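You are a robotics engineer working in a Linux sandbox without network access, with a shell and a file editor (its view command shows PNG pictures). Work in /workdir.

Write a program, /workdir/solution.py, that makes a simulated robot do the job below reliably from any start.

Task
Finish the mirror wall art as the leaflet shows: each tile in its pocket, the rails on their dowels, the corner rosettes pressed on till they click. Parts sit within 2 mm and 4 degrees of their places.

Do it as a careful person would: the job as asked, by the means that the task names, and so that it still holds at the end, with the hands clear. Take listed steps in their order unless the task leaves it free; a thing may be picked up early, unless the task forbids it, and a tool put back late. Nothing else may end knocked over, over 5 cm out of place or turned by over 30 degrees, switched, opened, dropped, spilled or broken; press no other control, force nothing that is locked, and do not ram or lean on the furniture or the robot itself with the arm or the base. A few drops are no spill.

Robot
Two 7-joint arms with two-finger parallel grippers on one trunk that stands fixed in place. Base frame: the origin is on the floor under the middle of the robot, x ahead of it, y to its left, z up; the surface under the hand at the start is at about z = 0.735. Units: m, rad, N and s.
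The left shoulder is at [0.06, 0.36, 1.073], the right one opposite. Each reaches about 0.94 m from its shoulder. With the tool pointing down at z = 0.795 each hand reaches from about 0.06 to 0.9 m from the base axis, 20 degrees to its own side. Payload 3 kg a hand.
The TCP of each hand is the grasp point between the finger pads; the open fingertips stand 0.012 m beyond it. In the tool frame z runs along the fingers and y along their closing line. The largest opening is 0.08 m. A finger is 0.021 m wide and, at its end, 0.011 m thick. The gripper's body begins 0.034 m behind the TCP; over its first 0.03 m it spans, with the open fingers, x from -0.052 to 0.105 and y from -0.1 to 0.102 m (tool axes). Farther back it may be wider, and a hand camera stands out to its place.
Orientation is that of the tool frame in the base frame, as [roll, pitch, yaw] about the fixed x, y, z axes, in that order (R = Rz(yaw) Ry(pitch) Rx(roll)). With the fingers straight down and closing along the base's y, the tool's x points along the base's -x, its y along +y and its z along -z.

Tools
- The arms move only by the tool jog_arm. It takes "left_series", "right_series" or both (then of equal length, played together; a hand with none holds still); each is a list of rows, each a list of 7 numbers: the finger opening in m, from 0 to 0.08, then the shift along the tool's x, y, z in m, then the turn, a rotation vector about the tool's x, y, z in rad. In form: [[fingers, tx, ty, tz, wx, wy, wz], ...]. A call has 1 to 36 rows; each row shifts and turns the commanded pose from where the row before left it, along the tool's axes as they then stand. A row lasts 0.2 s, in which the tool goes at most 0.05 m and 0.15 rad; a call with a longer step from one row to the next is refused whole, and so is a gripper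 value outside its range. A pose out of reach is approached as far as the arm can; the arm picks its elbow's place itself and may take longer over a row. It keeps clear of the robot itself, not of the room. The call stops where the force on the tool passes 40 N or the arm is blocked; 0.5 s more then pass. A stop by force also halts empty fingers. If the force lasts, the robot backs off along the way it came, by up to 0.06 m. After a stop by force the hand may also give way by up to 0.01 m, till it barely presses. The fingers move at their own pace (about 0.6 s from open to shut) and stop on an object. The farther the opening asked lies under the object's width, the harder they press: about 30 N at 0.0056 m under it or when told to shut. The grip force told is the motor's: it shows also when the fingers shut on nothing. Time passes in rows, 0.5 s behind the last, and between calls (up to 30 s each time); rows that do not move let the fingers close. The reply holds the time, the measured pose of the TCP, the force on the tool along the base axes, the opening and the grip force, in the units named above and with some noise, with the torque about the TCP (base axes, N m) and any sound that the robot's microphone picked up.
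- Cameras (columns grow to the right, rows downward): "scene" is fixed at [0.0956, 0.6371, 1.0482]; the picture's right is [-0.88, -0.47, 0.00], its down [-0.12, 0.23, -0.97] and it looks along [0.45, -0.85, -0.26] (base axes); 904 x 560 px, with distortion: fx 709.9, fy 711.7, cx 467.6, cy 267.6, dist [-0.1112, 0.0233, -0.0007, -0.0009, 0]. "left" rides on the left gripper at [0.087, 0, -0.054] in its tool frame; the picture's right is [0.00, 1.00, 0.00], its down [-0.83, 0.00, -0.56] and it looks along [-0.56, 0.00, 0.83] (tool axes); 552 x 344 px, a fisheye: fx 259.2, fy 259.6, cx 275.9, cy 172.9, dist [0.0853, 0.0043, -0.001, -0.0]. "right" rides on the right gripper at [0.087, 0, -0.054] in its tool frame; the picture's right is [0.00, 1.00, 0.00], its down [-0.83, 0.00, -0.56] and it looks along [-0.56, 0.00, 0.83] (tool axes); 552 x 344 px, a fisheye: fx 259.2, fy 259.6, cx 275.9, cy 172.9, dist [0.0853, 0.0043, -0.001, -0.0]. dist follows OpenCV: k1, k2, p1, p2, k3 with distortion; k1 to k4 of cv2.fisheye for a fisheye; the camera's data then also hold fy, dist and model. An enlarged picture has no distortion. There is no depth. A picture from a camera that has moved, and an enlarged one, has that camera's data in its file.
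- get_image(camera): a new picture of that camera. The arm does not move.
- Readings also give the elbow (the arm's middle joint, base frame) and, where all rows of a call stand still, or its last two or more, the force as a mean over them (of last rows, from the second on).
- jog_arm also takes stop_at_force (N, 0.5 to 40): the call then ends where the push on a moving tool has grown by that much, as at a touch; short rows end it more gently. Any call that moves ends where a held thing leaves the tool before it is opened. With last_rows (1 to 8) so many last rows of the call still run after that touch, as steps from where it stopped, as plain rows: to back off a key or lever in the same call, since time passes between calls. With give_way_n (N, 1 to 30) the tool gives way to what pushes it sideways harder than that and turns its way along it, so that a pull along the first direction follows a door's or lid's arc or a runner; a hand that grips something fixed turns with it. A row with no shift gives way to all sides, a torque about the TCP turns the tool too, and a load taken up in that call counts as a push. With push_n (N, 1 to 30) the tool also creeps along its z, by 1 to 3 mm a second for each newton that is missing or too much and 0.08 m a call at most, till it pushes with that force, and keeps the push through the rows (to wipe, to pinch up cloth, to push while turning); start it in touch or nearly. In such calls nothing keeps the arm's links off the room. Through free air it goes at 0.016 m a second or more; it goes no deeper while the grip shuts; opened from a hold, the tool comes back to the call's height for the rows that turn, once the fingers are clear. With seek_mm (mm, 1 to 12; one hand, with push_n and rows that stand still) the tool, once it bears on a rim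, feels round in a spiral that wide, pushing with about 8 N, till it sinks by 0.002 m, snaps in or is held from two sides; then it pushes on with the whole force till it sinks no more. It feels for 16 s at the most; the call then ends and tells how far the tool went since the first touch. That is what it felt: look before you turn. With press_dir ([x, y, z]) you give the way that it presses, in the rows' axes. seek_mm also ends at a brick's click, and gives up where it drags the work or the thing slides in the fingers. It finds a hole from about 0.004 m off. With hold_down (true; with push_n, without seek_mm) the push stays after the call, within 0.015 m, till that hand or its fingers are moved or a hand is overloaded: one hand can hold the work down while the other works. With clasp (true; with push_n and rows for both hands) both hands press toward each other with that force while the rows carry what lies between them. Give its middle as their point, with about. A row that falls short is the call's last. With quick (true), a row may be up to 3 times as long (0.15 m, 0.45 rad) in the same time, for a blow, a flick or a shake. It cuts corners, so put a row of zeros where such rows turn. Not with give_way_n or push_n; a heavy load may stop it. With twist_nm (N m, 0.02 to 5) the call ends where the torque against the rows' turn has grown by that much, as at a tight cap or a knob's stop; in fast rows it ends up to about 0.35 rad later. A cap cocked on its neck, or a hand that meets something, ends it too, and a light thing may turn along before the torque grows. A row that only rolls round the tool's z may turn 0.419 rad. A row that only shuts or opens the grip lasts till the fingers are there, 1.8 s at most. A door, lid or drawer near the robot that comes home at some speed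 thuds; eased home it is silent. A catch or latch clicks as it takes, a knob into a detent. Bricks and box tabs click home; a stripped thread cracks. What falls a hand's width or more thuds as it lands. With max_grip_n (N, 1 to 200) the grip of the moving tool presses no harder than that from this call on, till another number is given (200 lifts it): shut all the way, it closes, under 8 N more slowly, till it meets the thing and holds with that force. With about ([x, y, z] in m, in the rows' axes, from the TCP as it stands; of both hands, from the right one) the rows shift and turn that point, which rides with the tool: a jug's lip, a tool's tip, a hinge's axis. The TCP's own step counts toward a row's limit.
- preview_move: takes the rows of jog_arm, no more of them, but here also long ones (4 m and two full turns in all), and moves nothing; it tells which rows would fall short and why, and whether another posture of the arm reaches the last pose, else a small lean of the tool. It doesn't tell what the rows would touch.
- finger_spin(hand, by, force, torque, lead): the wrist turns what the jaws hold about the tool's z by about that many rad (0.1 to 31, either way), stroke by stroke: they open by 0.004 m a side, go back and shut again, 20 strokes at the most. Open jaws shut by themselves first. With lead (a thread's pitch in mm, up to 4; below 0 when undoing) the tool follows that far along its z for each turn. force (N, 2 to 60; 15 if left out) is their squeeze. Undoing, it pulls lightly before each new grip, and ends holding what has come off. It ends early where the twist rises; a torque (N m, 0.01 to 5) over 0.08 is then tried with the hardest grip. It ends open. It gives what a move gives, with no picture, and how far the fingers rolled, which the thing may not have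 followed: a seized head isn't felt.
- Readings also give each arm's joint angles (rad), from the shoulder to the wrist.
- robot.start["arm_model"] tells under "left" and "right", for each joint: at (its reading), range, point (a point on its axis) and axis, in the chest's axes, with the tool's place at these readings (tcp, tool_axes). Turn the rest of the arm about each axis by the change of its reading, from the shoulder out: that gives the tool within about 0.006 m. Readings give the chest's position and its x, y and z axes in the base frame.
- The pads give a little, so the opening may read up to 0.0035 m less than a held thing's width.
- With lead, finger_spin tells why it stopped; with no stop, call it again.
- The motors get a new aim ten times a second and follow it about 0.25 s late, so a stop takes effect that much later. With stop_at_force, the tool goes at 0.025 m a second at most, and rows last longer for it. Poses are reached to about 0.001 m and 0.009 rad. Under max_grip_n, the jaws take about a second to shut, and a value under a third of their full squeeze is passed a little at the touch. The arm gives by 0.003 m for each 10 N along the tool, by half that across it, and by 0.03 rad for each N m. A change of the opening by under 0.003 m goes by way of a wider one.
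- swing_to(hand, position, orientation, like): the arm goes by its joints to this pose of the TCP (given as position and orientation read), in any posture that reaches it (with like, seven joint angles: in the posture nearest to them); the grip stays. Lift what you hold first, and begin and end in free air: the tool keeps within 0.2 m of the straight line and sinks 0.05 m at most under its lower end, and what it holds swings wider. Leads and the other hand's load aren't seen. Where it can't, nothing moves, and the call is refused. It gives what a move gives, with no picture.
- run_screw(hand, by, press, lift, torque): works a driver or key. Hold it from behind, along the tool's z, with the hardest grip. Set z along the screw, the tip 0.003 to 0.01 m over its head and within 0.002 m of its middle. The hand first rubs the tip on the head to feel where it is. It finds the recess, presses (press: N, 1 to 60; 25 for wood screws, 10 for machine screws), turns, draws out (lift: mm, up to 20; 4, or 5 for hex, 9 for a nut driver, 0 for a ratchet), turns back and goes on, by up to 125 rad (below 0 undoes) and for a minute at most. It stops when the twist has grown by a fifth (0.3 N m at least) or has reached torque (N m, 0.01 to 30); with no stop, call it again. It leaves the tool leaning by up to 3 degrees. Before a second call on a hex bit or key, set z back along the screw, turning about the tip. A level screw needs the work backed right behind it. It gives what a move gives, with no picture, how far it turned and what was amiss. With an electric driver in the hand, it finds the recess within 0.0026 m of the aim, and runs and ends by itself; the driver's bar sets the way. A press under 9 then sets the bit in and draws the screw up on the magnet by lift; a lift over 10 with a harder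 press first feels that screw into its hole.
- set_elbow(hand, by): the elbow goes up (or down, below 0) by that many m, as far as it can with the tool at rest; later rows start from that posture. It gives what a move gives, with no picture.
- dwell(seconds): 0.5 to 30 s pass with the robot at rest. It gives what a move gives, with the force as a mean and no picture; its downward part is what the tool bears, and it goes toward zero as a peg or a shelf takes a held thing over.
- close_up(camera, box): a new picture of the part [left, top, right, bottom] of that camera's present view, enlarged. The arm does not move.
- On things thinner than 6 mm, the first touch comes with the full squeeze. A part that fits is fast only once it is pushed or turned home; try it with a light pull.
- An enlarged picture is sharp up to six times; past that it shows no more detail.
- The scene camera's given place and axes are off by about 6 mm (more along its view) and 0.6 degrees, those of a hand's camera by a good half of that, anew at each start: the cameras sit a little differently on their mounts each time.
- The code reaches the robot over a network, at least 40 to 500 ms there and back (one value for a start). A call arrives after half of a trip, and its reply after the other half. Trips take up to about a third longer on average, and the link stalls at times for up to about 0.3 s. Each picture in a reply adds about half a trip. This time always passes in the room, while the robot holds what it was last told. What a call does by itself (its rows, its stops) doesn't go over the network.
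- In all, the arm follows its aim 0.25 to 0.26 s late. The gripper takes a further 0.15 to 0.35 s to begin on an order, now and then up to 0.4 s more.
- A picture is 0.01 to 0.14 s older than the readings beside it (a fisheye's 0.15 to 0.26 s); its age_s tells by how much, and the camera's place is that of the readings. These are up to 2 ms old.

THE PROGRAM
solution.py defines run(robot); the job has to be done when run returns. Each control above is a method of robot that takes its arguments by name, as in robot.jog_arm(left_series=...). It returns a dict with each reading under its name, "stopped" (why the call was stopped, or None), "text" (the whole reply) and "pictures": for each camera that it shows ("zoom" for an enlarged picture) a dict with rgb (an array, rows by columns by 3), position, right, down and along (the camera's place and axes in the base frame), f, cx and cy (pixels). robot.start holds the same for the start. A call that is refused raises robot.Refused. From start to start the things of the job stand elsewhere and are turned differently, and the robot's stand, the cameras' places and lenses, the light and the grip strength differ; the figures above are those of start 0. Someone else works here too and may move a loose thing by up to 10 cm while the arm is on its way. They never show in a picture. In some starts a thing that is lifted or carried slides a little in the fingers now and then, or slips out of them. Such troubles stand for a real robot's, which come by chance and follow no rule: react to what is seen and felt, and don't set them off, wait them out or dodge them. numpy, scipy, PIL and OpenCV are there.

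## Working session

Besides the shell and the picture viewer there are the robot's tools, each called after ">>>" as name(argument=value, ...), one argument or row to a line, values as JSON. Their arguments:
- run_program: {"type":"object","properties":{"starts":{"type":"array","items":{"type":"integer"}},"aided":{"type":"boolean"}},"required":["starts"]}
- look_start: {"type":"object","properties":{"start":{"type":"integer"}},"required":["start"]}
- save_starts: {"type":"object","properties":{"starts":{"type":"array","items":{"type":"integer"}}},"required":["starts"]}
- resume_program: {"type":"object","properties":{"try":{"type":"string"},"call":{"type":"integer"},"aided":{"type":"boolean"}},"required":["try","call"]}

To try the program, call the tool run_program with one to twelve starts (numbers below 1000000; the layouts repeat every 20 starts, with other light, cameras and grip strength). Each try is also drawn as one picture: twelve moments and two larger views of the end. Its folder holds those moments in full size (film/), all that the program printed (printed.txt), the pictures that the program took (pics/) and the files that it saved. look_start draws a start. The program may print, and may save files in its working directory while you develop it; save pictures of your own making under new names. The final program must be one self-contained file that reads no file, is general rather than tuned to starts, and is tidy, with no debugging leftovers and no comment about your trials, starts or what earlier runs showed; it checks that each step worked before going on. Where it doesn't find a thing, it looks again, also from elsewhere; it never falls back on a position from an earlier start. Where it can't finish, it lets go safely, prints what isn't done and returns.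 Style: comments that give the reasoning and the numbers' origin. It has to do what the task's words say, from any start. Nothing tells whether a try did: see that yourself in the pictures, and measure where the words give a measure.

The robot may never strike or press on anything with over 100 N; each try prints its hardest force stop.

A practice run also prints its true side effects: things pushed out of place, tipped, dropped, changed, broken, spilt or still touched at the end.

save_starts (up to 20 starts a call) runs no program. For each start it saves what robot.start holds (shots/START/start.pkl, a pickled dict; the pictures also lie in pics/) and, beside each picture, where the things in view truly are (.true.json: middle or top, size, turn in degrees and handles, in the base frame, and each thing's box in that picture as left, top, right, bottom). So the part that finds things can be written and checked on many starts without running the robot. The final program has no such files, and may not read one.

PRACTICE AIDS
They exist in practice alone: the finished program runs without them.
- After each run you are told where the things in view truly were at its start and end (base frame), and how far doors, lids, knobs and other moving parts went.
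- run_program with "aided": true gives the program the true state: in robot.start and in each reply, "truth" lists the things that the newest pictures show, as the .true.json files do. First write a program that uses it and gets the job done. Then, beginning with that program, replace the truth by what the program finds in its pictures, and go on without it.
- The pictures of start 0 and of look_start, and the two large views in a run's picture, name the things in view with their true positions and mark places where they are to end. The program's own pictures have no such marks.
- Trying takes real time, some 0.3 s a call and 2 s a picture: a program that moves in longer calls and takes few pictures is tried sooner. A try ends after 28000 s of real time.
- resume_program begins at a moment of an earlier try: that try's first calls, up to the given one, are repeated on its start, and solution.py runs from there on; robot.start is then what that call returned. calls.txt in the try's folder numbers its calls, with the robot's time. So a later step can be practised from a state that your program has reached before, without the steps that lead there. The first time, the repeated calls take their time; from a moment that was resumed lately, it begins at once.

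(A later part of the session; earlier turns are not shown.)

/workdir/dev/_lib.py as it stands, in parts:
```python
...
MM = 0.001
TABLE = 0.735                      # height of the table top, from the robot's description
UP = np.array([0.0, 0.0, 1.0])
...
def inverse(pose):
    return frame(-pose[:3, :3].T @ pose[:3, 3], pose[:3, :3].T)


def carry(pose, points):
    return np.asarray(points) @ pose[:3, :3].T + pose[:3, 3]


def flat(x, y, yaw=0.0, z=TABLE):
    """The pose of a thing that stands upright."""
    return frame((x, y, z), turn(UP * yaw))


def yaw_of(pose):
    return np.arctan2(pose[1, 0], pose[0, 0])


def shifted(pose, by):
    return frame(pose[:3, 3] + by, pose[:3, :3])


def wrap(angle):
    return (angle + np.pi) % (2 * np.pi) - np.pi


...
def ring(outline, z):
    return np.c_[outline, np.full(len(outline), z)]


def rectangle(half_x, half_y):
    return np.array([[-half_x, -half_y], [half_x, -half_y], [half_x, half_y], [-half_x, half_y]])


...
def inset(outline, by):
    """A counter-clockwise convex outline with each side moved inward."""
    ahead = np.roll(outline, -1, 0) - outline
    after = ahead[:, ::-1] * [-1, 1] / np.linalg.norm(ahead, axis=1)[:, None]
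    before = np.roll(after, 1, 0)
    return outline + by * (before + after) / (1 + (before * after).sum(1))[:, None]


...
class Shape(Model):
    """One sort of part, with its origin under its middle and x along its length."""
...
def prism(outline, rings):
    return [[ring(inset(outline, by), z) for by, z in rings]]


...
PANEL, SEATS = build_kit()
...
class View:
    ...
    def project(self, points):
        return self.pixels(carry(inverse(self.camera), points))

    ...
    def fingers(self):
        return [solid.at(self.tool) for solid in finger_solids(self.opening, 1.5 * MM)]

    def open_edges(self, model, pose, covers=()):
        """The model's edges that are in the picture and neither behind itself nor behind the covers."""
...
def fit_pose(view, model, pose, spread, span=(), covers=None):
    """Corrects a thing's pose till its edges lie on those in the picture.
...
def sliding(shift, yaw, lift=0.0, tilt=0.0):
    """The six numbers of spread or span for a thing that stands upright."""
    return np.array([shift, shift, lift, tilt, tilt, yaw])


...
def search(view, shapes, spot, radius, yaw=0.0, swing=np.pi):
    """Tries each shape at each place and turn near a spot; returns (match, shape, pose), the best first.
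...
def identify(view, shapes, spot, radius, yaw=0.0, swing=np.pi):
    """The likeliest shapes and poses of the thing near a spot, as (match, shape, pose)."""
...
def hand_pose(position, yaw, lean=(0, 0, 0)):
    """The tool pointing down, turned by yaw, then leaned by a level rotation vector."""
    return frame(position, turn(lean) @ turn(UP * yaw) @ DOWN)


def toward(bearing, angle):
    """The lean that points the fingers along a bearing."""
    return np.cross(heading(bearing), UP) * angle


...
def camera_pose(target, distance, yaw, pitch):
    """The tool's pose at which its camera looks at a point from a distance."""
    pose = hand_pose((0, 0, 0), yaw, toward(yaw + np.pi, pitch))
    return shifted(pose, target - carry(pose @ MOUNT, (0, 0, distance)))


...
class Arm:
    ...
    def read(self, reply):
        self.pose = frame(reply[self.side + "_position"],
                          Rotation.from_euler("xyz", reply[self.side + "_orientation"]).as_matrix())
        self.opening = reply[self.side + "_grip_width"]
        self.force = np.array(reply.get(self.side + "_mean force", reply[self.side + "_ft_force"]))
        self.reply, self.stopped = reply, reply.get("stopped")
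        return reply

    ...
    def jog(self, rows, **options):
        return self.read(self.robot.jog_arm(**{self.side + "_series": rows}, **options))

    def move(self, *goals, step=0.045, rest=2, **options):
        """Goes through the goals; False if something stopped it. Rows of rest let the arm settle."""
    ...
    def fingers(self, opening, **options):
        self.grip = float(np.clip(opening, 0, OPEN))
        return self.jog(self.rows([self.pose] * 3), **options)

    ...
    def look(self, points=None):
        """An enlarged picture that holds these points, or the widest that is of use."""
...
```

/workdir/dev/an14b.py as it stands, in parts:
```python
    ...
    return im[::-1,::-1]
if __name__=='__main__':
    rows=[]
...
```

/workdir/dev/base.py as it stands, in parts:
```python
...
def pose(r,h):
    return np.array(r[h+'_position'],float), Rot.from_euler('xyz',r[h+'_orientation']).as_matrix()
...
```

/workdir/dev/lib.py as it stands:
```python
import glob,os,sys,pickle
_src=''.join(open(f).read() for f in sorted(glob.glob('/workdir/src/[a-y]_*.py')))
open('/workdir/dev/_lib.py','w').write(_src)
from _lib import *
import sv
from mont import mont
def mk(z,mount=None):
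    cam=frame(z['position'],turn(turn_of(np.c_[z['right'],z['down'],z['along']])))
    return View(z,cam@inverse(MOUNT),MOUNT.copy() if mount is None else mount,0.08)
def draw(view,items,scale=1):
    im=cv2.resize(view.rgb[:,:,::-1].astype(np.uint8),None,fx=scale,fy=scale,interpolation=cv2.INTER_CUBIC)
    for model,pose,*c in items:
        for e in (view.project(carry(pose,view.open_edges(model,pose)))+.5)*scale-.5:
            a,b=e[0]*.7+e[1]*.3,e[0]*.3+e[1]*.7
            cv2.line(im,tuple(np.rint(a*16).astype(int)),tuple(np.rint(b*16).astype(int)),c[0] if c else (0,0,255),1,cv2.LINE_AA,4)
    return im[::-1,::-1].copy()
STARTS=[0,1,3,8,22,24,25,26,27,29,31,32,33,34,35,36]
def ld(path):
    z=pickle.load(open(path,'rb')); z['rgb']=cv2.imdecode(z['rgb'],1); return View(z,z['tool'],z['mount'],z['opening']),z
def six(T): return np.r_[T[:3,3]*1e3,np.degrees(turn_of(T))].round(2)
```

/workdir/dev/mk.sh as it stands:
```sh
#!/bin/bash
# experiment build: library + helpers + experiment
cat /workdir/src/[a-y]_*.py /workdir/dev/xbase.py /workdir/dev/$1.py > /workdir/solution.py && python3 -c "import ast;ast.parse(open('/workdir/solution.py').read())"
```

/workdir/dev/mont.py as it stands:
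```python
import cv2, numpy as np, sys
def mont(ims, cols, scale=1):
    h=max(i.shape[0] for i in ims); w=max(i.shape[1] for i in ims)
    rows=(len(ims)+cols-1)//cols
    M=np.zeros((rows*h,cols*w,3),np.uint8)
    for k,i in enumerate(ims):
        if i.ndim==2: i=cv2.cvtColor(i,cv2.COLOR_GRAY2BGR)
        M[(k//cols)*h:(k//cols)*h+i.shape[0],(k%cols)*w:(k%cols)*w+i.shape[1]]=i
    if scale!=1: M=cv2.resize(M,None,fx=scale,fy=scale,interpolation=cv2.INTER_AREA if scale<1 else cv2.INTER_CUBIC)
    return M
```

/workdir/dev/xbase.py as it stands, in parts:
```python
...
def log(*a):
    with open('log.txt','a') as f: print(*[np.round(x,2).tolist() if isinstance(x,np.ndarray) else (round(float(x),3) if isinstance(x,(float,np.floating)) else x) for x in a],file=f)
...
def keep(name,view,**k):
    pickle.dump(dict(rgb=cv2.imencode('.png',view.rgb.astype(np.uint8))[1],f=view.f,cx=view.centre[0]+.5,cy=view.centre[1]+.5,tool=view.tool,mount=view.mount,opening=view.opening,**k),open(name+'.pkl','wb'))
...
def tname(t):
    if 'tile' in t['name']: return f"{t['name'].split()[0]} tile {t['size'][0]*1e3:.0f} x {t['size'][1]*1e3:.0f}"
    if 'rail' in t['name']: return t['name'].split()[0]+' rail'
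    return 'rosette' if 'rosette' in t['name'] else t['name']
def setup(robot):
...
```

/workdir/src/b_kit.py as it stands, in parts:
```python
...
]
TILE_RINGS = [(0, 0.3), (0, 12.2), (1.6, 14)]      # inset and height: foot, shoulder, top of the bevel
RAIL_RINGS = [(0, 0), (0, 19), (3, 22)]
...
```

View /workdir/dev/t.png

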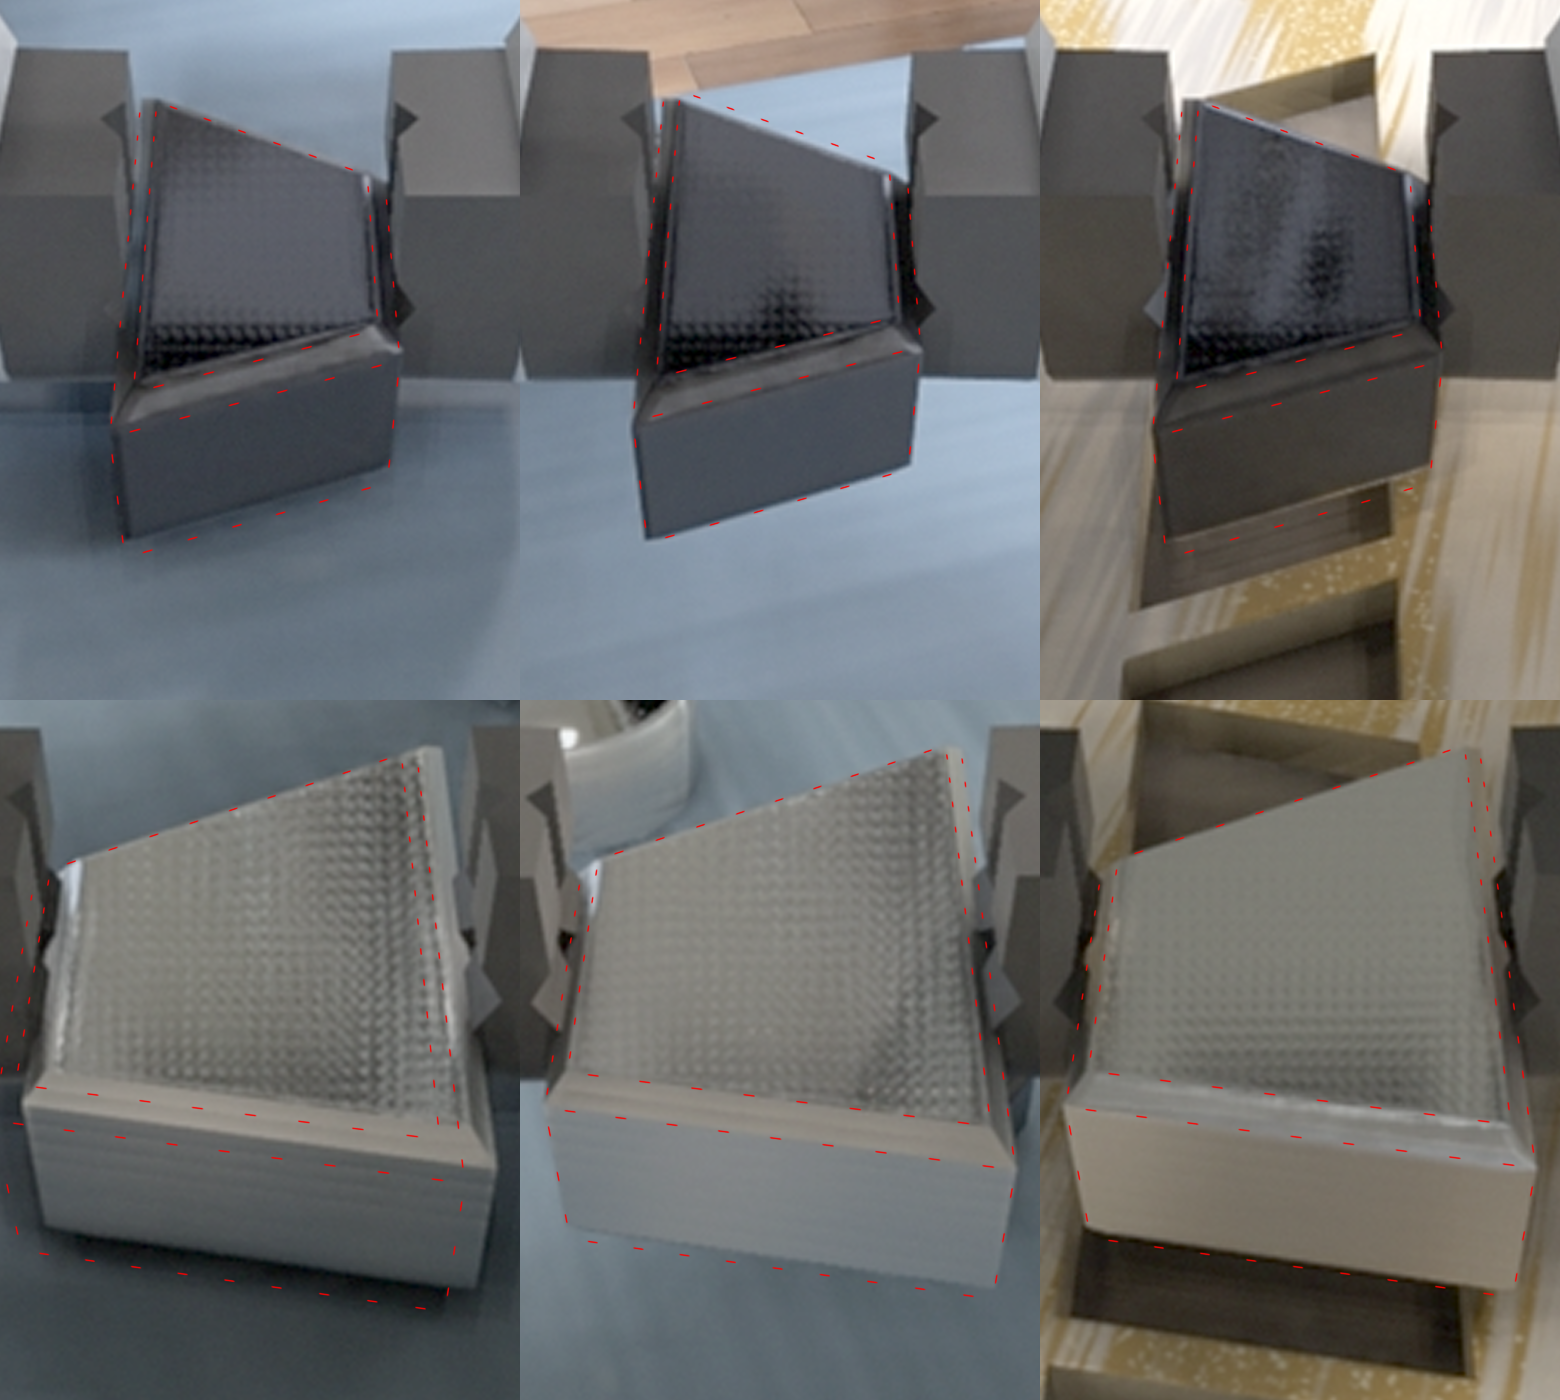

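```bash
cd /workdir/dev; cat > an14c.py <<'E'
from lib import *
import _lib
import glob,re
D=[]
for f in sorted(glob.glob('../runs/014_start*/[bcdef][0-9].pkl')):
    t,k=re.search(r'/([a-z])(\d)\.pkl',f).groups(); k=int(k)
    if '25' in f and k in (0,4): continue
    v,z=ld(f); D.append((f,t,k,v,z['pose']))
def shape(k,rings,grow=0):
    sh=SEATS[k][1]; out=sh.corners[:4,:2]/MM
    return Shape('tile','x','gold',20,prism(inset(out,-grow),rings),2*np.pi,3.5)
def score(rings,grow=0,show=False):
    ms=[];res={}
    for f,t,k,v,p in D:
        p=p.copy()
        if t in 'bcd': p[2,3]=TABLE
        else:
            vd=[d for d in D if d[0]==f.replace(f'/{t}{k}',f'/d{k}')][0][3]
            p[2,3]=v.tool[2,3]-(vd.tool[2,3]-TABLE)
        a,m=fit_pose(v,shape(k,rings,grow),p,sliding(.002,.02,.00001),sliding(.003,0),covers=v.fingers()); ms.append(m)
        res.setdefault((f[8:19],k),[]).append((t,round(m,2),six(inverse(v.tool)@a)[:2].tolist() if t in 'def' else six(a)[:2].tolist()))
    if show:
        for k,r in res.items(): print(k,r)
    return np.mean(ms)
if __name__=='__main__':
  for h0 in (0.3,1,1.5,2,2.5,3):
    print(h0,[round(score([(0,h0),(0,h1),(i,14)]),3) for h1,i in ((12.2,1.6),(12.5,1.5),(12,2),(12.2,1.8))])
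E
time python3 an14c.py
```

```text
0.3 [np.float64(0.746), np.float64(0.737), np.float64(0.713), np.float64(0.727)]
1 [np.float64(0.778), np.float64(0.765), np.float64(0.761), np.float64(0.764)]
1.5 [np.float64(0.784), np.float64(0.786), np.float64(0.742), np.float64(0.766)]
2 [np.float64(0.753), np.float64(0.769), np.float64(0.702), np.float64(0.737)]
2.5 [np.float64(0.722), np.float64(0.727), np.float64(0.684), np.float64(0.708)]
3 [np.float64(0.707), np.float64(0.71), np.float64(0.676), np.float64(0.692)]
real	0m16.154s
user	0m15.632s
sys	0m0.715s
```

```bash
cd /workdir/dev; cat > an14d.py <<'E'
from an14c import *
x=np.array([1.4,12.4,1.5,14,0.]); f=lambda x:score([(0,x[0]),(0,x[1]),(x[2],x[3])],x[4]); best=f(x)
for st in (.2,.1):
    for it in range(2):
        for i in range(5):
            for sg in (1,-1):
                while True:
                    y=x.copy(); y[i]+=sg*st; s=f(y)
                    if s>best: x,best=y,s
                    else: break
    print(x,best)
score([(0,x[0]),(0,x[1]),(x[2],x[3])],x[4],True)
E
time python3 an14d.py
```

```text
[ 1.6 12.4  1.5 14.   0. ] 0.7869943802738296
[ 1.5 12.4  1.6 14.   0. ] 0.7929662901030786
('014_start22', 1) [('b', 0.77, [413.7, 237.2]), ('c', 0.82, [413.55, 237.5]), ('d', 0.89, [-1.04, -0.3]), ('e', 0.85, [-1.05, -0.24]), ('f', 0.65, [1.3, -1.47])]
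('014_start22', 2) [('b', 0.83, [475.08, 61.38]), ('c', 0.81, [474.94, 61.29]), ('d', 0.82, [-0.3, -0.02]), ('e', 0.7, [-0.32, -0.33]), ('f', 0.86, [-0.3, -0.11])]
('014_start22', 5) [('b', 0.75, [527.1, 157.2]), ('c', 0.75, [527.33, 157.17]), ('d', 0.67, [-0.86, 0.27]), ('e', 0.79, [-0.95, 0.07]), ('f', 0.79, [-0.54, 0.07])]
('014_start22', 7) [('b', 0.7, [388.88, 152.43]), ('c', 0.75, [388.3, 152.98]), ('d', 0.66, [-0.37, -0.17]), ('e', 0.79, [-0.0, 0.01]), ('f', 0.78, [-0.01, -0.03])]
('014_start22', 9) [('b', 0.91, [451.34, -42.53]), ('c', 0.93, [451.15, -42.32]), ('d', 0.8, [-2.34, -0.14]), ('e', 0.78, [-2.54, -0.08]), ('f', 0.83, [-2.39, -0.15])]
('014_start25', 2) [('b', 0.86, [560.79, 120.46]), ('c', 0.84, [560.6, 120.31]), ('d', 0.9, [-1.29, 0.02]), ('e', 0.87, [-1.3, 0.04]), ('f', 0.75, [-1.06, 0.12])]
('014_start25', 3) [('b', 0.79, [427.5, 56.62]), ('c', 0.73, [427.7, 56.87]), ('d', 0.71, [1.83, 0.3]), ('e', 0.74, [2.22, 0.04]), ('f', 0.67, [2.42, 1.17])]
('014_start25', 6) [('b', 0.72, [407.9, -31.81]), ('c', 0.75, [407.47, -31.78]), ('d', 0.71, [-0.32, 0.05]), ('e', 0.88, [-0.28, 0.11]), ('f', 0.91, [-0.24, 0.08])]
('014_start25', 8) [('b', 0.9, [484.76, 48.37]), ('c', 0.88, [484.78, 48.39]), ('d', 0.85, [-1.33, -0.27]), ('e', 0.8, [-1.55, 0.14]), ('f', 0.71, [-0.52, -1.23])]
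real	0m29.675s
user	0m29.134s
sys	0m0.725s
```

```bash
cd /workdir; python3 - <<'E'
import re
s=open('src/b_kit.py').read()
s=s.replace("TILE_RINGS = [(0, 0.3), (0, 12.2), (1.6, 14)]      # inset and height: foot, shoulder, top of the bevel","TILE_RINGS = [(0, 1.5), (0, 12.4), (1.6, 14)]      # inset and height; the foot's bevel below 1.5 is never seen")
open('src/b_kit.py','w').write(s)
E
cd dev; cat > an14e.py <<'E'
from an14c import *
for f,t,k,v,p in D:
    if t not in 'ef': continue
    sh=SEATS[k][1]
    vd=[d for d in D if d[0]==f.replace(f'/{t}{k}',f'/d{k}')][0][3]
    h=inverse(v.tool)@p; flip=h[0,0]>0
    h0=inverse(hand_pose([0,0,vd.tool[2,3]-TABLE],np.pi*flip)); h0[0,3]=h[0,3]
    a,ma=fit_pose(v,sh,v.tool@h0,[.002,.0002,.0001,.002,.002,.003],[.003,0,0,0,0,0])
    b,mb=fit_pose(v,sh,v.tool@h0,[.003,.0002,.003,.002,.05,.003],[.005,0,.005,0,.1,0])
    print(f[8:],round(ma,2),round(mb,2),six(inverse(a)@b),six(inverse(v.tool)@a)[:3])
E
python3 an14e.py
```

```text
014_start22/e1.pkl 0.89 0.88 [ 0.02 -0.    0.04 -0.    0.05  0.01] [-1.06 -0.16 17.77]
014_start22/e2.pkl 0.71 0.71 [ 0.17  0.03  0.11 -0.   -0.2   0.02] [-0.31 -0.06 18.89]
014_start22/e5.pkl 0.74 0.86 [ 0.8   0.1   0.53 -0.   -1.74  0.  ] [-0.93 -0.08 18.37]
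014_start22/e7.pkl 0.79 0.86 [ 0.87  0.08 -0.88 -0.01 -0.02 -0.1 ] [-0.21 -0.1  19.17]
014_start22/e9.pkl 0.78 0.83 [ 0.52  0.02  0.15 -0.   -0.76  0.05] [-2.5  -0.11 17.81]
014_start22/f1.pkl 0.72 0.86 [-1.19  0.14 -2.01 -0.03 -1.16  0.27] [ 0.87  0.05 17.81]
014_start22/f2.pkl 0.88 0.89 [ 0.37  0.05  0.29 -0.01 -0.16  0.03] [-0.32 -0.1  18.84]
014_start22/f5.pkl 0.74 0.82 [-2.39 -0.18 -1.6   0.    0.85 -0.07] [-0.5  -0.12 18.38]
014_start22/f7.pkl 0.74 0.82 [ 0.29 -0.08 -0.47  0.01  0.51  0.03] [-0.05  0.02 19.14]
014_start22/f9.pkl 0.8 0.82 [ 0.45  0.02  0.32 -0.   -0.23  0.01] [-2.37 -0.12 17.8 ]
014_start25/e2.pkl 0.88 0.88 [-0.04  0.    0.02 -0.    0.03 -0.  ] [-1.26  0.1  19.13]
014_start25/e3.pkl 0.74 0.76 [ 2.12 -0.27 -1.45  0.01 -0.82 -0.03] [ 2.37  0.25 18.19]
014_start25/e6.pkl 0.89 0.89 [ 0.    0.    0.03 -0.    0.08 -0.  ] [-0.27  0.06 18.08]
014_start25/e8.pkl 0.77 0.8 [ 0.35 -0.08 -0.34  0.01  0.18 -0.06] [-1.56 -0.04 17.22]
014_start25/f2.pkl 0.82 0.83 [-0.03 -0.01  0.07 -0.01 -0.33  0.01] [-1.    0.16 19.08]
014_start25/f3.pkl 0.84 0.85 [-0.36 -0.08  0.19  0.01  0.46  0.05] [ 2.13  0.26 18.15]
014_start25/f6.pkl 0.9 0.9 [ 0.16  0.02 -0.29  0.   -0.77 -0.04] [-0.2   0.07 18.06]
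014_start25/f8.pkl 0.77 0.86 [-1.49  0.13  0.97 -0.    0.76 -0.12] [-1.37  0.02 17.12]
```

```bash
cd /workdir
cat > dev/x4.py <<'E'

def run(robot):
    L,R,T,P=setup(robot)
    R.mount=shifted(R.mount,[0,0,P[2,3]-TABLE]); P[2,3]=TABLE
    R.move(hand_pose([P[0,3],P[1,3],.88],0))
    def snd(): return [(k,R.reply[k]) for k in R.reply if k not in base and 'truth' not in k]
    base=set(R.reply)
    for name,ks in (('long rail',(10,11)),('short rail',(12,)),('rosette',(14,))):
      ts=sorted([t for t in T if tname(t)==name],key=lambda t:-t['centre'][1])
      for t,k in zip(ts,ks):
        step,sh,seat=SEATS[k]; c=np.array(t['centre']); y0=np.radians(t['yaw']); pose=flat(*c[:2],y0)
        R.grip=sh.width+.014
        for i,(yaw,pitch,d) in enumerate([(0,.3,.2),(1.0,0,.18),(1.57,.3,.2)] if name!='rosette' else [(0,.5,.13),(0,-.2,.14),(1.57,.1,.12)]):
            R.move(camera_pose(c,d,yaw,pitch),rest=3); v=R.look(carry(pose,sh.corners*1.25)); keep(f'v{k}_{i}',v,k=k,pose=pose,truth=t)
            if i==0: m,_,pose=identify(v,[sh],c,.006,y0,.05)[0]; log(name,m,t,six(pose))
        h=.024 if name!='rosette' else .0365
        dx=0 if k!=11 else -.04
        if name=='rosette': pose=flat(*pose[:2,3])
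        if abs(wrap(yaw_of(pose)))>1.6: pose=pose@flat(0,0,np.pi,0)
        g=pose@hand_pose([dx,0,h],0)
        R.move(shifted(g,UP*.06),shifted(g,UP*.025),rest=3); R.move(g,step=.004,stop_at_force=6); log(' down',R.stopped and R.stopped[:30],six(inverse(g)@R.pose))
        R.fingers(0); log(' grip',R.opening*1e3,R.reply['right_grip_force'],R.force)
        held=inverse(R.pose)@pose; h0=inverse(hand_pose([0,0,h],0)); h0[[0,2],3]=held[[0,2],3]; held=h0
        R.move(shifted(R.pose,UP*.07),rest=4); log(' lifted',R.force,np.array(R.reply['right_wrist_torque'])); v=R.look(); keep(f'e{k}',v,k=k,pose=R.pose@held)
        if k in (12,14):
            here=R.pose.copy()
            R.move(hand_pose([.45,-.1,.95],0),hand_pose([.42,-.0,1.02],0,toward(np.pi/2,1.2)),rest=3)
            L.move(hand_pose([.42,.4,1.1],0),hand_pose([.45,.2,1.0],0,toward(-np.pi/2,1.4)),rest=3)
            v=L.look(carry(R.pose@held,sh.corners*1.2)); keep(f'u{k}',v,k=k,pose=R.pose@held)
            L.move(hand_pose([.42,.4,1.1],0),hand_pose([.40,.45,1.2],0)); R.move(hand_pose([.45,-.1,.95],0))
        goal=P@seat
        if name=='rosette': goal=flat(*goal[:2,3],0,goal[2,3])
        elif not -.8<yaw_of(goal)<2.3: goal=goal@flat(0,0,np.pi,0)
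        G=goal@inverse(held)
        R.move(shifted(G,UP*.07),shifted(G,UP*.03),rest=3); v=R.look(); keep(f'f{k}',v,k=k,pose=R.pose@held,P=P)
        R.move(shifted(G,UP*.017),step=.005); R.move(shifted(G,UP*.016))
        for i in range(12 if name=='rosette' else 7):
            R.jog([[0,0,0,.001,0,0,0]]*2+[[0]*7]*2,stop_at_force=30 if name=='rosette' else 10); log('  z',six(inverse(goal)@R.pose@held),R.force,np.array(R.reply['right_wrist_torque']),R.stopped and R.stopped[:20],snd())
            if R.stopped or R.force[2]>(35 if name=='rosette' else 6): break
        R.fingers(sh.width+.006); R.move(shifted(R.pose,UP*.03),rest=3); v=R.look(); keep(f'h{k}',v,k=k,pose=goal,P=P); R.move(shifted(R.pose,UP*.06))
    for i,(yaw,pitch,d) in enumerate([(0,.3,.25),(1.57,0,.25)]):
        R.move(camera_pose(P[:3,3],d,yaw,pitch),rest=3); v=R.look(carry(P,ring(rectangle(.16,.12),.02))); keep(f'end{i}',v,P=P)
E
dev/mk.sh x4
```

```text
(no output)
```

>>> run_program(
  starts=[22],
  aided=true,
)

```text
start 22: the program ran to its end; ended at 241 s after 129 calls; force stops 2, the hardest at 46 N; side effects: none; picture: runs/015_start22/film.png
truly, at the start (base frame, m): painted art panel middle [0.52, -0.246, 0.745], turned -91.0 degrees; gold mirror tile middle [0.56, 0.038, 0.742], turned 77.0 degrees; black mirror tile middle [0.526, 0.158, 0.742], turned -17.0 degrees; silver mirror tile middle [0.743, 0.126, 0.742], turned 119.0 degrees; silver mirror tile middle [0.409, 0.055, 0.742], turned 97.0 degrees; gold mirror tile middle [0.415, 0.238, 0.742], turned -152.0 degrees; silver mirror tile middle [0.473, 0.059, 0.742], turned -129.0 degrees; black mirror tile middle [0.709, -0.053, 0.742], turned 150.0 degrees; black mirror tile middle [0.39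, 0.152, 0.742], turned 126.0 degrees; silver mirror tile middle [0.732, 0.06, 0.742], turned -153.0 degrees; gold mirror tile middle [0.45, -0.041, 0.742], turned -28.0 degrees; long frame rail middle [0.532, -0.424, 0.746], turned 0.0 degrees; long frame rail middle [0.567, -0.473, 0.746], turned -5.0 degrees; short frame rail middle [0.546, -0.556, 0.746], turned 0.0 degrees; short frame rail middle [0.539, -0.612, 0.746], turned 8.0 degrees; corner rosette middle [0.639, 0.024, 0.754], turned 89.0 degrees
truly, at the end (base frame, m): painted art panel middle [0.52, -0.246, 0.745], turned -91.0 degrees; gold mirror tile middle [0.56, 0.038, 0.742], turned 77.0 degrees; black mirror tile middle [0.526, 0.158, 0.742], turned -17.0 degrees; silver mirror tile middle [0.743, 0.126, 0.742], turned 119.0 degrees; silver mirror tile middle [0.409, 0.055, 0.742], turned 97.0 degrees; gold mirror tile middle [0.415, 0.238, 0.742], turned -152.0 degrees; silver mirror tile middle [0.473, 0.059, 0.742], turned -129.0 degrees; black mirror tile middle [0.709, -0.053, 0.742], turned 150.0 degrees; black mirror tile middle [0.39, 0.152, 0.742], turned 126.0 degrees; silver mirror tile middle [0.732, 0.06, 0.742], turned -153.0 degrees; gold mirror tile middle [0.45, -0.041, 0.742], turned -28.0 degrees; long frame rail middle [0.617, -0.25, 0.763], turned 89.0 degrees; long frame rail middle [0.423, -0.247, 0.781], turned 88.0 degrees; short frame rail middle [0.502, -0.518, 0.746], turned -1.0 degrees; short frame rail middle [0.539, -0.612, 0.746], turned 8.0 degrees; corner rosette middle [0.426, -0.108, 0.763], turned 89.0 degrees
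```

```bash
cd /workdir; cut -c1-260 runs/015_start22/log.txt; grep -n -i "stopp" runs/015_start22/calls.txt | cut -c1-250 | head
```

```text
cal 0.939 588.3
cal 0.941 528.3
cal 0.901 344.9
cal 0.932 423.5
res 0.188 [520.37, -245.99, 735.57, -0.0, -0.0, -91.1]
long rail 0.81 {'name': 'long frame rail', 'centre': [0.532, -0.424, 0.746], 'size': [0.243, 0.018, 0.022], 'yaw': 0.0, 'tilt': 0, 'foot_top_z': [0.735, 0.757]} [533.93, -424.33, 734.81, -0.0, -0.0, 0.52]
 down None [-0.27, -0.47, -1.09, -0.03, -0.17, -0.31]
 grip 16.6 40.0 [0.19, 0.0, 0.3]
 lifted [-0.25, -0.05, -0.25] [0.01, -0.01, 0.01]
  z [-0.46, -0.06, 15.22, 0.21, 0.11, -0.17] [-0.05, 0.0, -0.22] [-0.01, 0.01, 0.01] None []
  z [-0.35, -0.45, 13.72, 0.21, 0.11, -0.17] [-0.17, 0.13, -0.54] [-0.01, -0.02, 0.01] None []
  z [-0.15, -0.55, 11.02, 0.21, 0.11, -0.17] [0.02, 0.21, -0.36] [-0.04, -0.01, 0.02] None []
  z [-0.45, -0.56, 9.52, 0.21, 0.11, -0.17] [-0.01, 0.06, -0.41] [0.0, 0.03, 0.01] None []
  z [-0.19, -0.95, 8.91, 0.21, -0.0, -0.17] [0.21, -0.02, 1.9] [0.05, 0.01, 0.01] None []
  z [-0.19, -0.95, 8.91, 0.21, -0.0, -0.17] [-1.56, -0.78, 6.98] [0.1, 0.03, -0.02] None []
long rail 0.807 {'name': 'long frame rail', 'centre': [0.567, -0.473, 0.746], 'size': [0.243, 0.018, 0.022], 'yaw': -5.0, 'tilt': 0, 'foot_top_z': [0.735, 0.757]} [569.94, -473.24, 734.75, -0.0, -0.0, -4.94]
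 down None [0.62, 0.35, -0.15, -0.09, 0.29, -0.03]
 grip 17.0 39.9 [-0.03, 0.08, 0.26]
 lifted [-0.51, -0.18, -0.12] [0.0, 0.02, 0.01]
  z [0.45, -0.5, 13.17, 0.38, 0.0, 0.17] [-0.35, 0.07, -0.37] [-0.04, 0.03, 0.01] None []
  z [0.45, -0.5, 11.67, 0.38, 0.0, 0.17] [0.16, 0.28, -0.7] [-0.03, 0.03, 0.0] None []
  z [0.35, -0.42, 9.97, 0.38, 0.0, 0.28] [-0.14, 0.01, -0.38] [-0.04, 0.0, 0.0] None []
  z [0.3, -0.37, 8.79, 0.38, 0.12, 0.23] [-0.4, 0.2, 0.5] [-0.02, -0.04, 0.02] stopped in row 3 (ri [('stopped in row 3 (right hand)', "the force on the tool changed by as much as was asked; the commanded pose now lies on the row's line, as far along as the to
short rail 0.75 {'name': 'short frame rail', 'centre': [0.546, -0.556, 0.746], 'size': [0.163, 0.018, 0.022], 'yaw': 0.0, 'tilt': 0, 'foot_top_z': [0.735, 0.757]} [548.36, -556.11, 734.93, -0.0, 0.0, -0.38]
 down stopped in row 2 (right hand): [-7.28, 8.76, -58.97, 3.42, 0.33, -2.31]
 grip 0.0 31.5 [-0.07, 2.91, -0.32]
 lifted [-0.61, 2.62, 0.38] [-0.3, -0.06, -0.02]
  z [0.61, 1.35, 13.87, 0.09, -0.4, -0.2] [0.04, -0.06, -0.1] [0.01, -0.01, -0.03] None [('stops so far', '2, the hardest at 46 N')]
  z [1.43, 0.47, 11.27, 0.09, -0.4, -0.2] [0.35, 0.0, -0.02] [-0.01, 0.01, -0.01] None [('stops so far', '2, the hardest at 46 N')]
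  z [1.33, 0.46, 9.87, 0.09, -0.4, -0.2] [-0.42, -0.09, -0.1] [0.02, 0.01, 0.02] None [('stops so far', '2, the hardest at 46 N')]
  z [0.54, -0.05, 7.57, 0.09, -0.4, -0.2] [-0.19, -0.1, 0.01] [-0.01, 0.01, 0.01] None [('stops so far', '2, the hardest at 46 N')]
  z [1.32, 0.65, 5.97, 0.09, -0.4, -0.08] [0.25, 0.38, -0.04] [-0.01, 0.01, 0.0] None [('stops so far', '2, the hardest at 46 N')]
  z [-0.28, 0.72, 3.67, 0.09, -0.4, -0.08] [0.08, 0.05, 0.18] [0.01, 0.0, -0.01] None [('stops so far', '2, the hardest at 46 N')]
  z [-0.18, 0.72, 2.27, 0.09, -0.4, -0.08] [-0.24, -0.07, -0.27] [0.0, -0.02, -0.02] None [('stops so far', '2, the hardest at 46 N')]
rosette 0.533 {'name': 'corner rosette', 'centre': [0.639, 0.024, 0.754], 'size': [0.036, 0.036, 0.038], 'yaw': 89.0, 'tilt': 0, 'foot_top_z': [0.735, 0.773]} [638.3, 23.43, 734.6, -0.0, -0.0, 89.0]
 down None [0.5, -1.63, -0.1, -0.09, 0.0, -0.03]
 grip 33.9 40.0 [-0.19, 0.1, -0.04]
 lifted [-0.11, -0.02, 0.16] [-0.02, -0.02, 0.0]
  z [-0.71, -0.54, 14.3, -0.02, -0.29, -0.02] [0.04, 0.5, 0.05] [0.0, 0.01, -0.01] None [('stops so far', '2, the hardest at 46 N')]
  z [-0.81, -0.54, 12.1, -0.02, -0.29, -0.02] [0.26, -0.11, 0.09] [0.01, -0.04, 0.04] None [('stops so far', '2, the hardest at 46 N')]
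  z [-0.84, 0.36, 10.3, -0.03, -0.4, -0.03] [1.61, 0.02, -0.07] [0.02, -0.1, -0.01] None [('stops so far', '2, the hardest at 46 N')]
  z [-0.81, 0.26, 8.1, -0.03, -0.29, -0.03] [0.75, 0.59, 0.78] [-0.03, -0.03, -0.02] None [('stops so far', '2, the hardest at 46 N')]
  z [-0.71, 0.26, 5.4, -0.03, -0.29, -0.03] [0.15, 0.06, 0.91] [-0.03, -0.02, -0.03] None [('stops so far', '2, the hardest at 46 N')]
  z [-0.51, 0.46, 3.9, -0.03, -0.29, -0.03] [0.14, 0.57, 0.99] [-0.04, -0.01, 0.02] None [('stops so far', '2, the hardest at 46 N')]
  z [-0.51, 0.46, 2.2, -0.03, -0.29, -0.03] [-0.11, 0.21, 3.04] [-0.03, 0.0, 0.03] None [('stops so far', '2, the hardest at 46 N')]
  z [-0.71, -0.18, 1.1, -0.09, -0.29, -0.03] [0.61, -2.93, 5.9] [-0.1, -0.01, 0.06] None [('heard', 'snap'), ('stops so far', '2, the hardest at 46 N')]
  z [-0.71, -0.18, 1.1, -0.09, -0.29, -0.03] [-2.32, -2.44, 11.3] [-0.14, 0.05, -0.02] None [('stops so far', '2, the hardest at 46 N')]
  z [-0.64, 0.12, 1.1, -0.09, -0.4, -0.03] [-1.18, -3.89, 13.68] [-0.11, 0.01, 0.03] None [('stops so far', '2, the hardest at 46 N')]
  z [-0.64, 0.29, 1.1, 0.02, -0.4, -0.03] [-4.82, -3.95, 19.49] [-0.07, 0.08, 0.03] None [('stops so far', '2, the hardest at 46 N')]
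  z [-0.46, -0.08, 1.0, -0.09, -0.52, -0.09] [-6.79, -5.92, 27.28] [-0.07, 0.06, -0.05] None [('stops so far', '2, the hardest at 46 N')]
```

View /workdir/runs/015_start22/film.png

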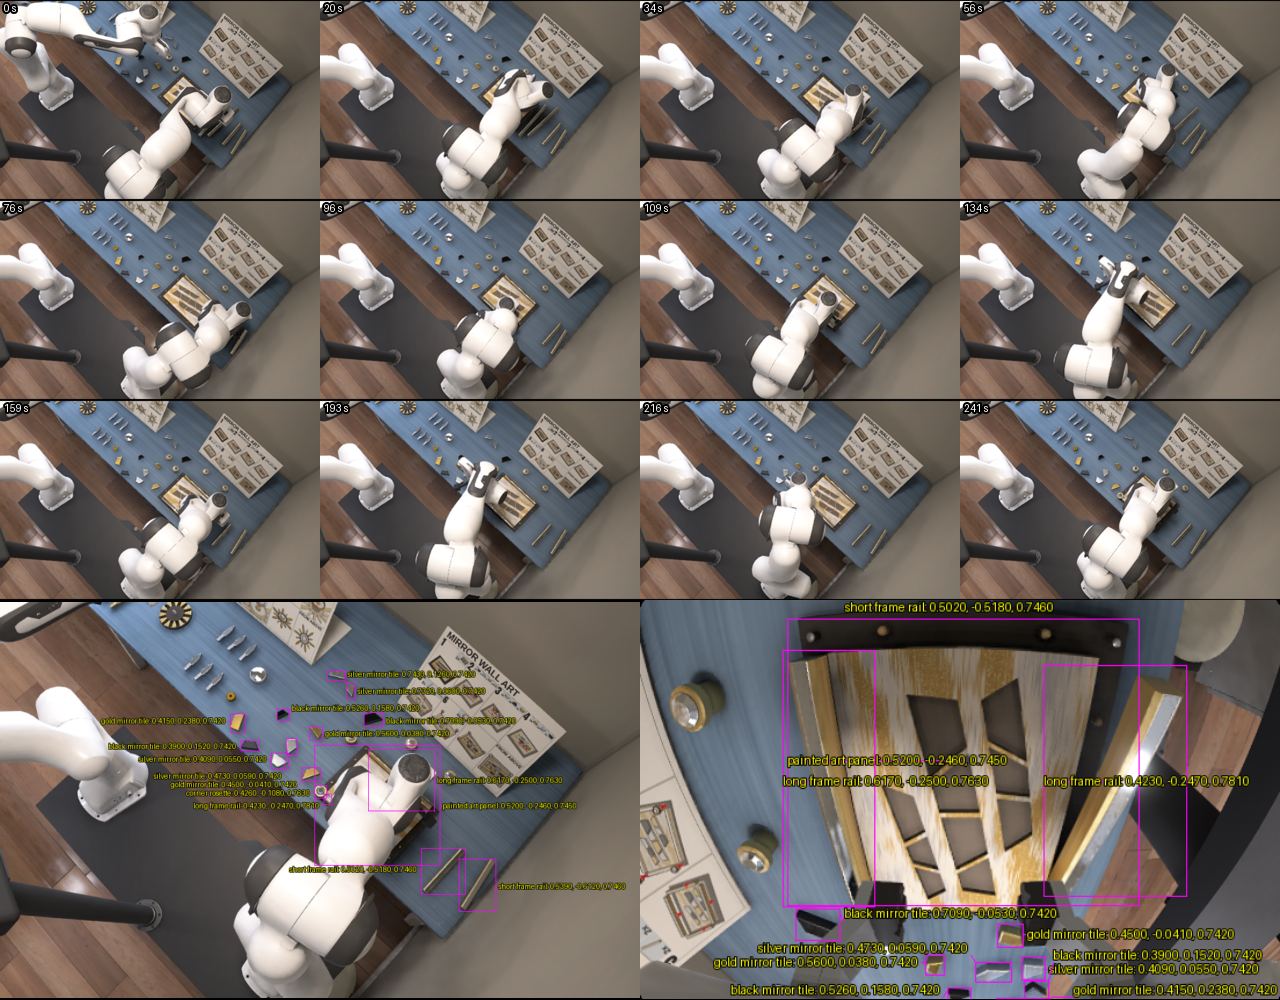

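```bash
cd /workdir/dev; cat > an15.py <<'E'
from lib import *
def patch(v,pt,items=(),mm=50,size=400):
    c=v.project(pt); s=mm*MM*v.f/carry(inverse(v.camera),pt)[2]/size
    M=np.array([[s,0,c[0]-s*size/2],[0,s,c[1]-s*size/2]])
    im=cv2.warpAffine((255*(v.rgb/255)**.7).astype(np.uint8),M,(size,size),flags=cv2.INTER_CUBIC|cv2.WARP_INVERSE_MAP)[:,:,::-1].copy()
    for model,pose in items:
        for e in (v.project(carry(pose,v.open_edges(model,pose)))-M[:,2])/s:
            a,b=e[0]*.6+e[1]*.4,e[0]*.4+e[1]*.6
            cv2.line(im,tuple(np.rint(a*16).astype(int)),tuple(np.rint(b*16).astype(int)),(0,0,255),1,cv2.LINE_AA,4)
    return im[::-1,::-1]
if __name__=='__main__':
    r=[]
    for k,i in ((10,0),(10,1),(10,2),(11,0)):
        v,z=ld(f'../runs/015_start22/v{k}_{i}.pkl'); sh=SEATS[k][1]; t=z['truth']; p=flat(*t['centre'][:2],yaw_of(z['pose']))
        r.append(np.vstack([patch(v,carry(p,(s*.115,0,.011)),[(sh,p)]) for s in (-1,1)]))
    top=np.hstack(r); r=[]
    for i in range(3):
        v,z=ld(f'../runs/015_start22/v14_{i}.pkl'); t=z['truth']; p=flat(*t['centre'][:2]); r.append(patch(v,carry(p,(0,0,.02)),[(SEATS[14][1],p)],mm=65))
    v,z=ld('../runs/015_start22/u14.pkl'); r.append(patch(v,carry(z['pose'],(0,0,.01)),[],mm=65))
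    cv2.imwrite('t.png',np.vstack([top,np.hstack(r)]))
E
python3 an15.py
```

```text
(no output)
```

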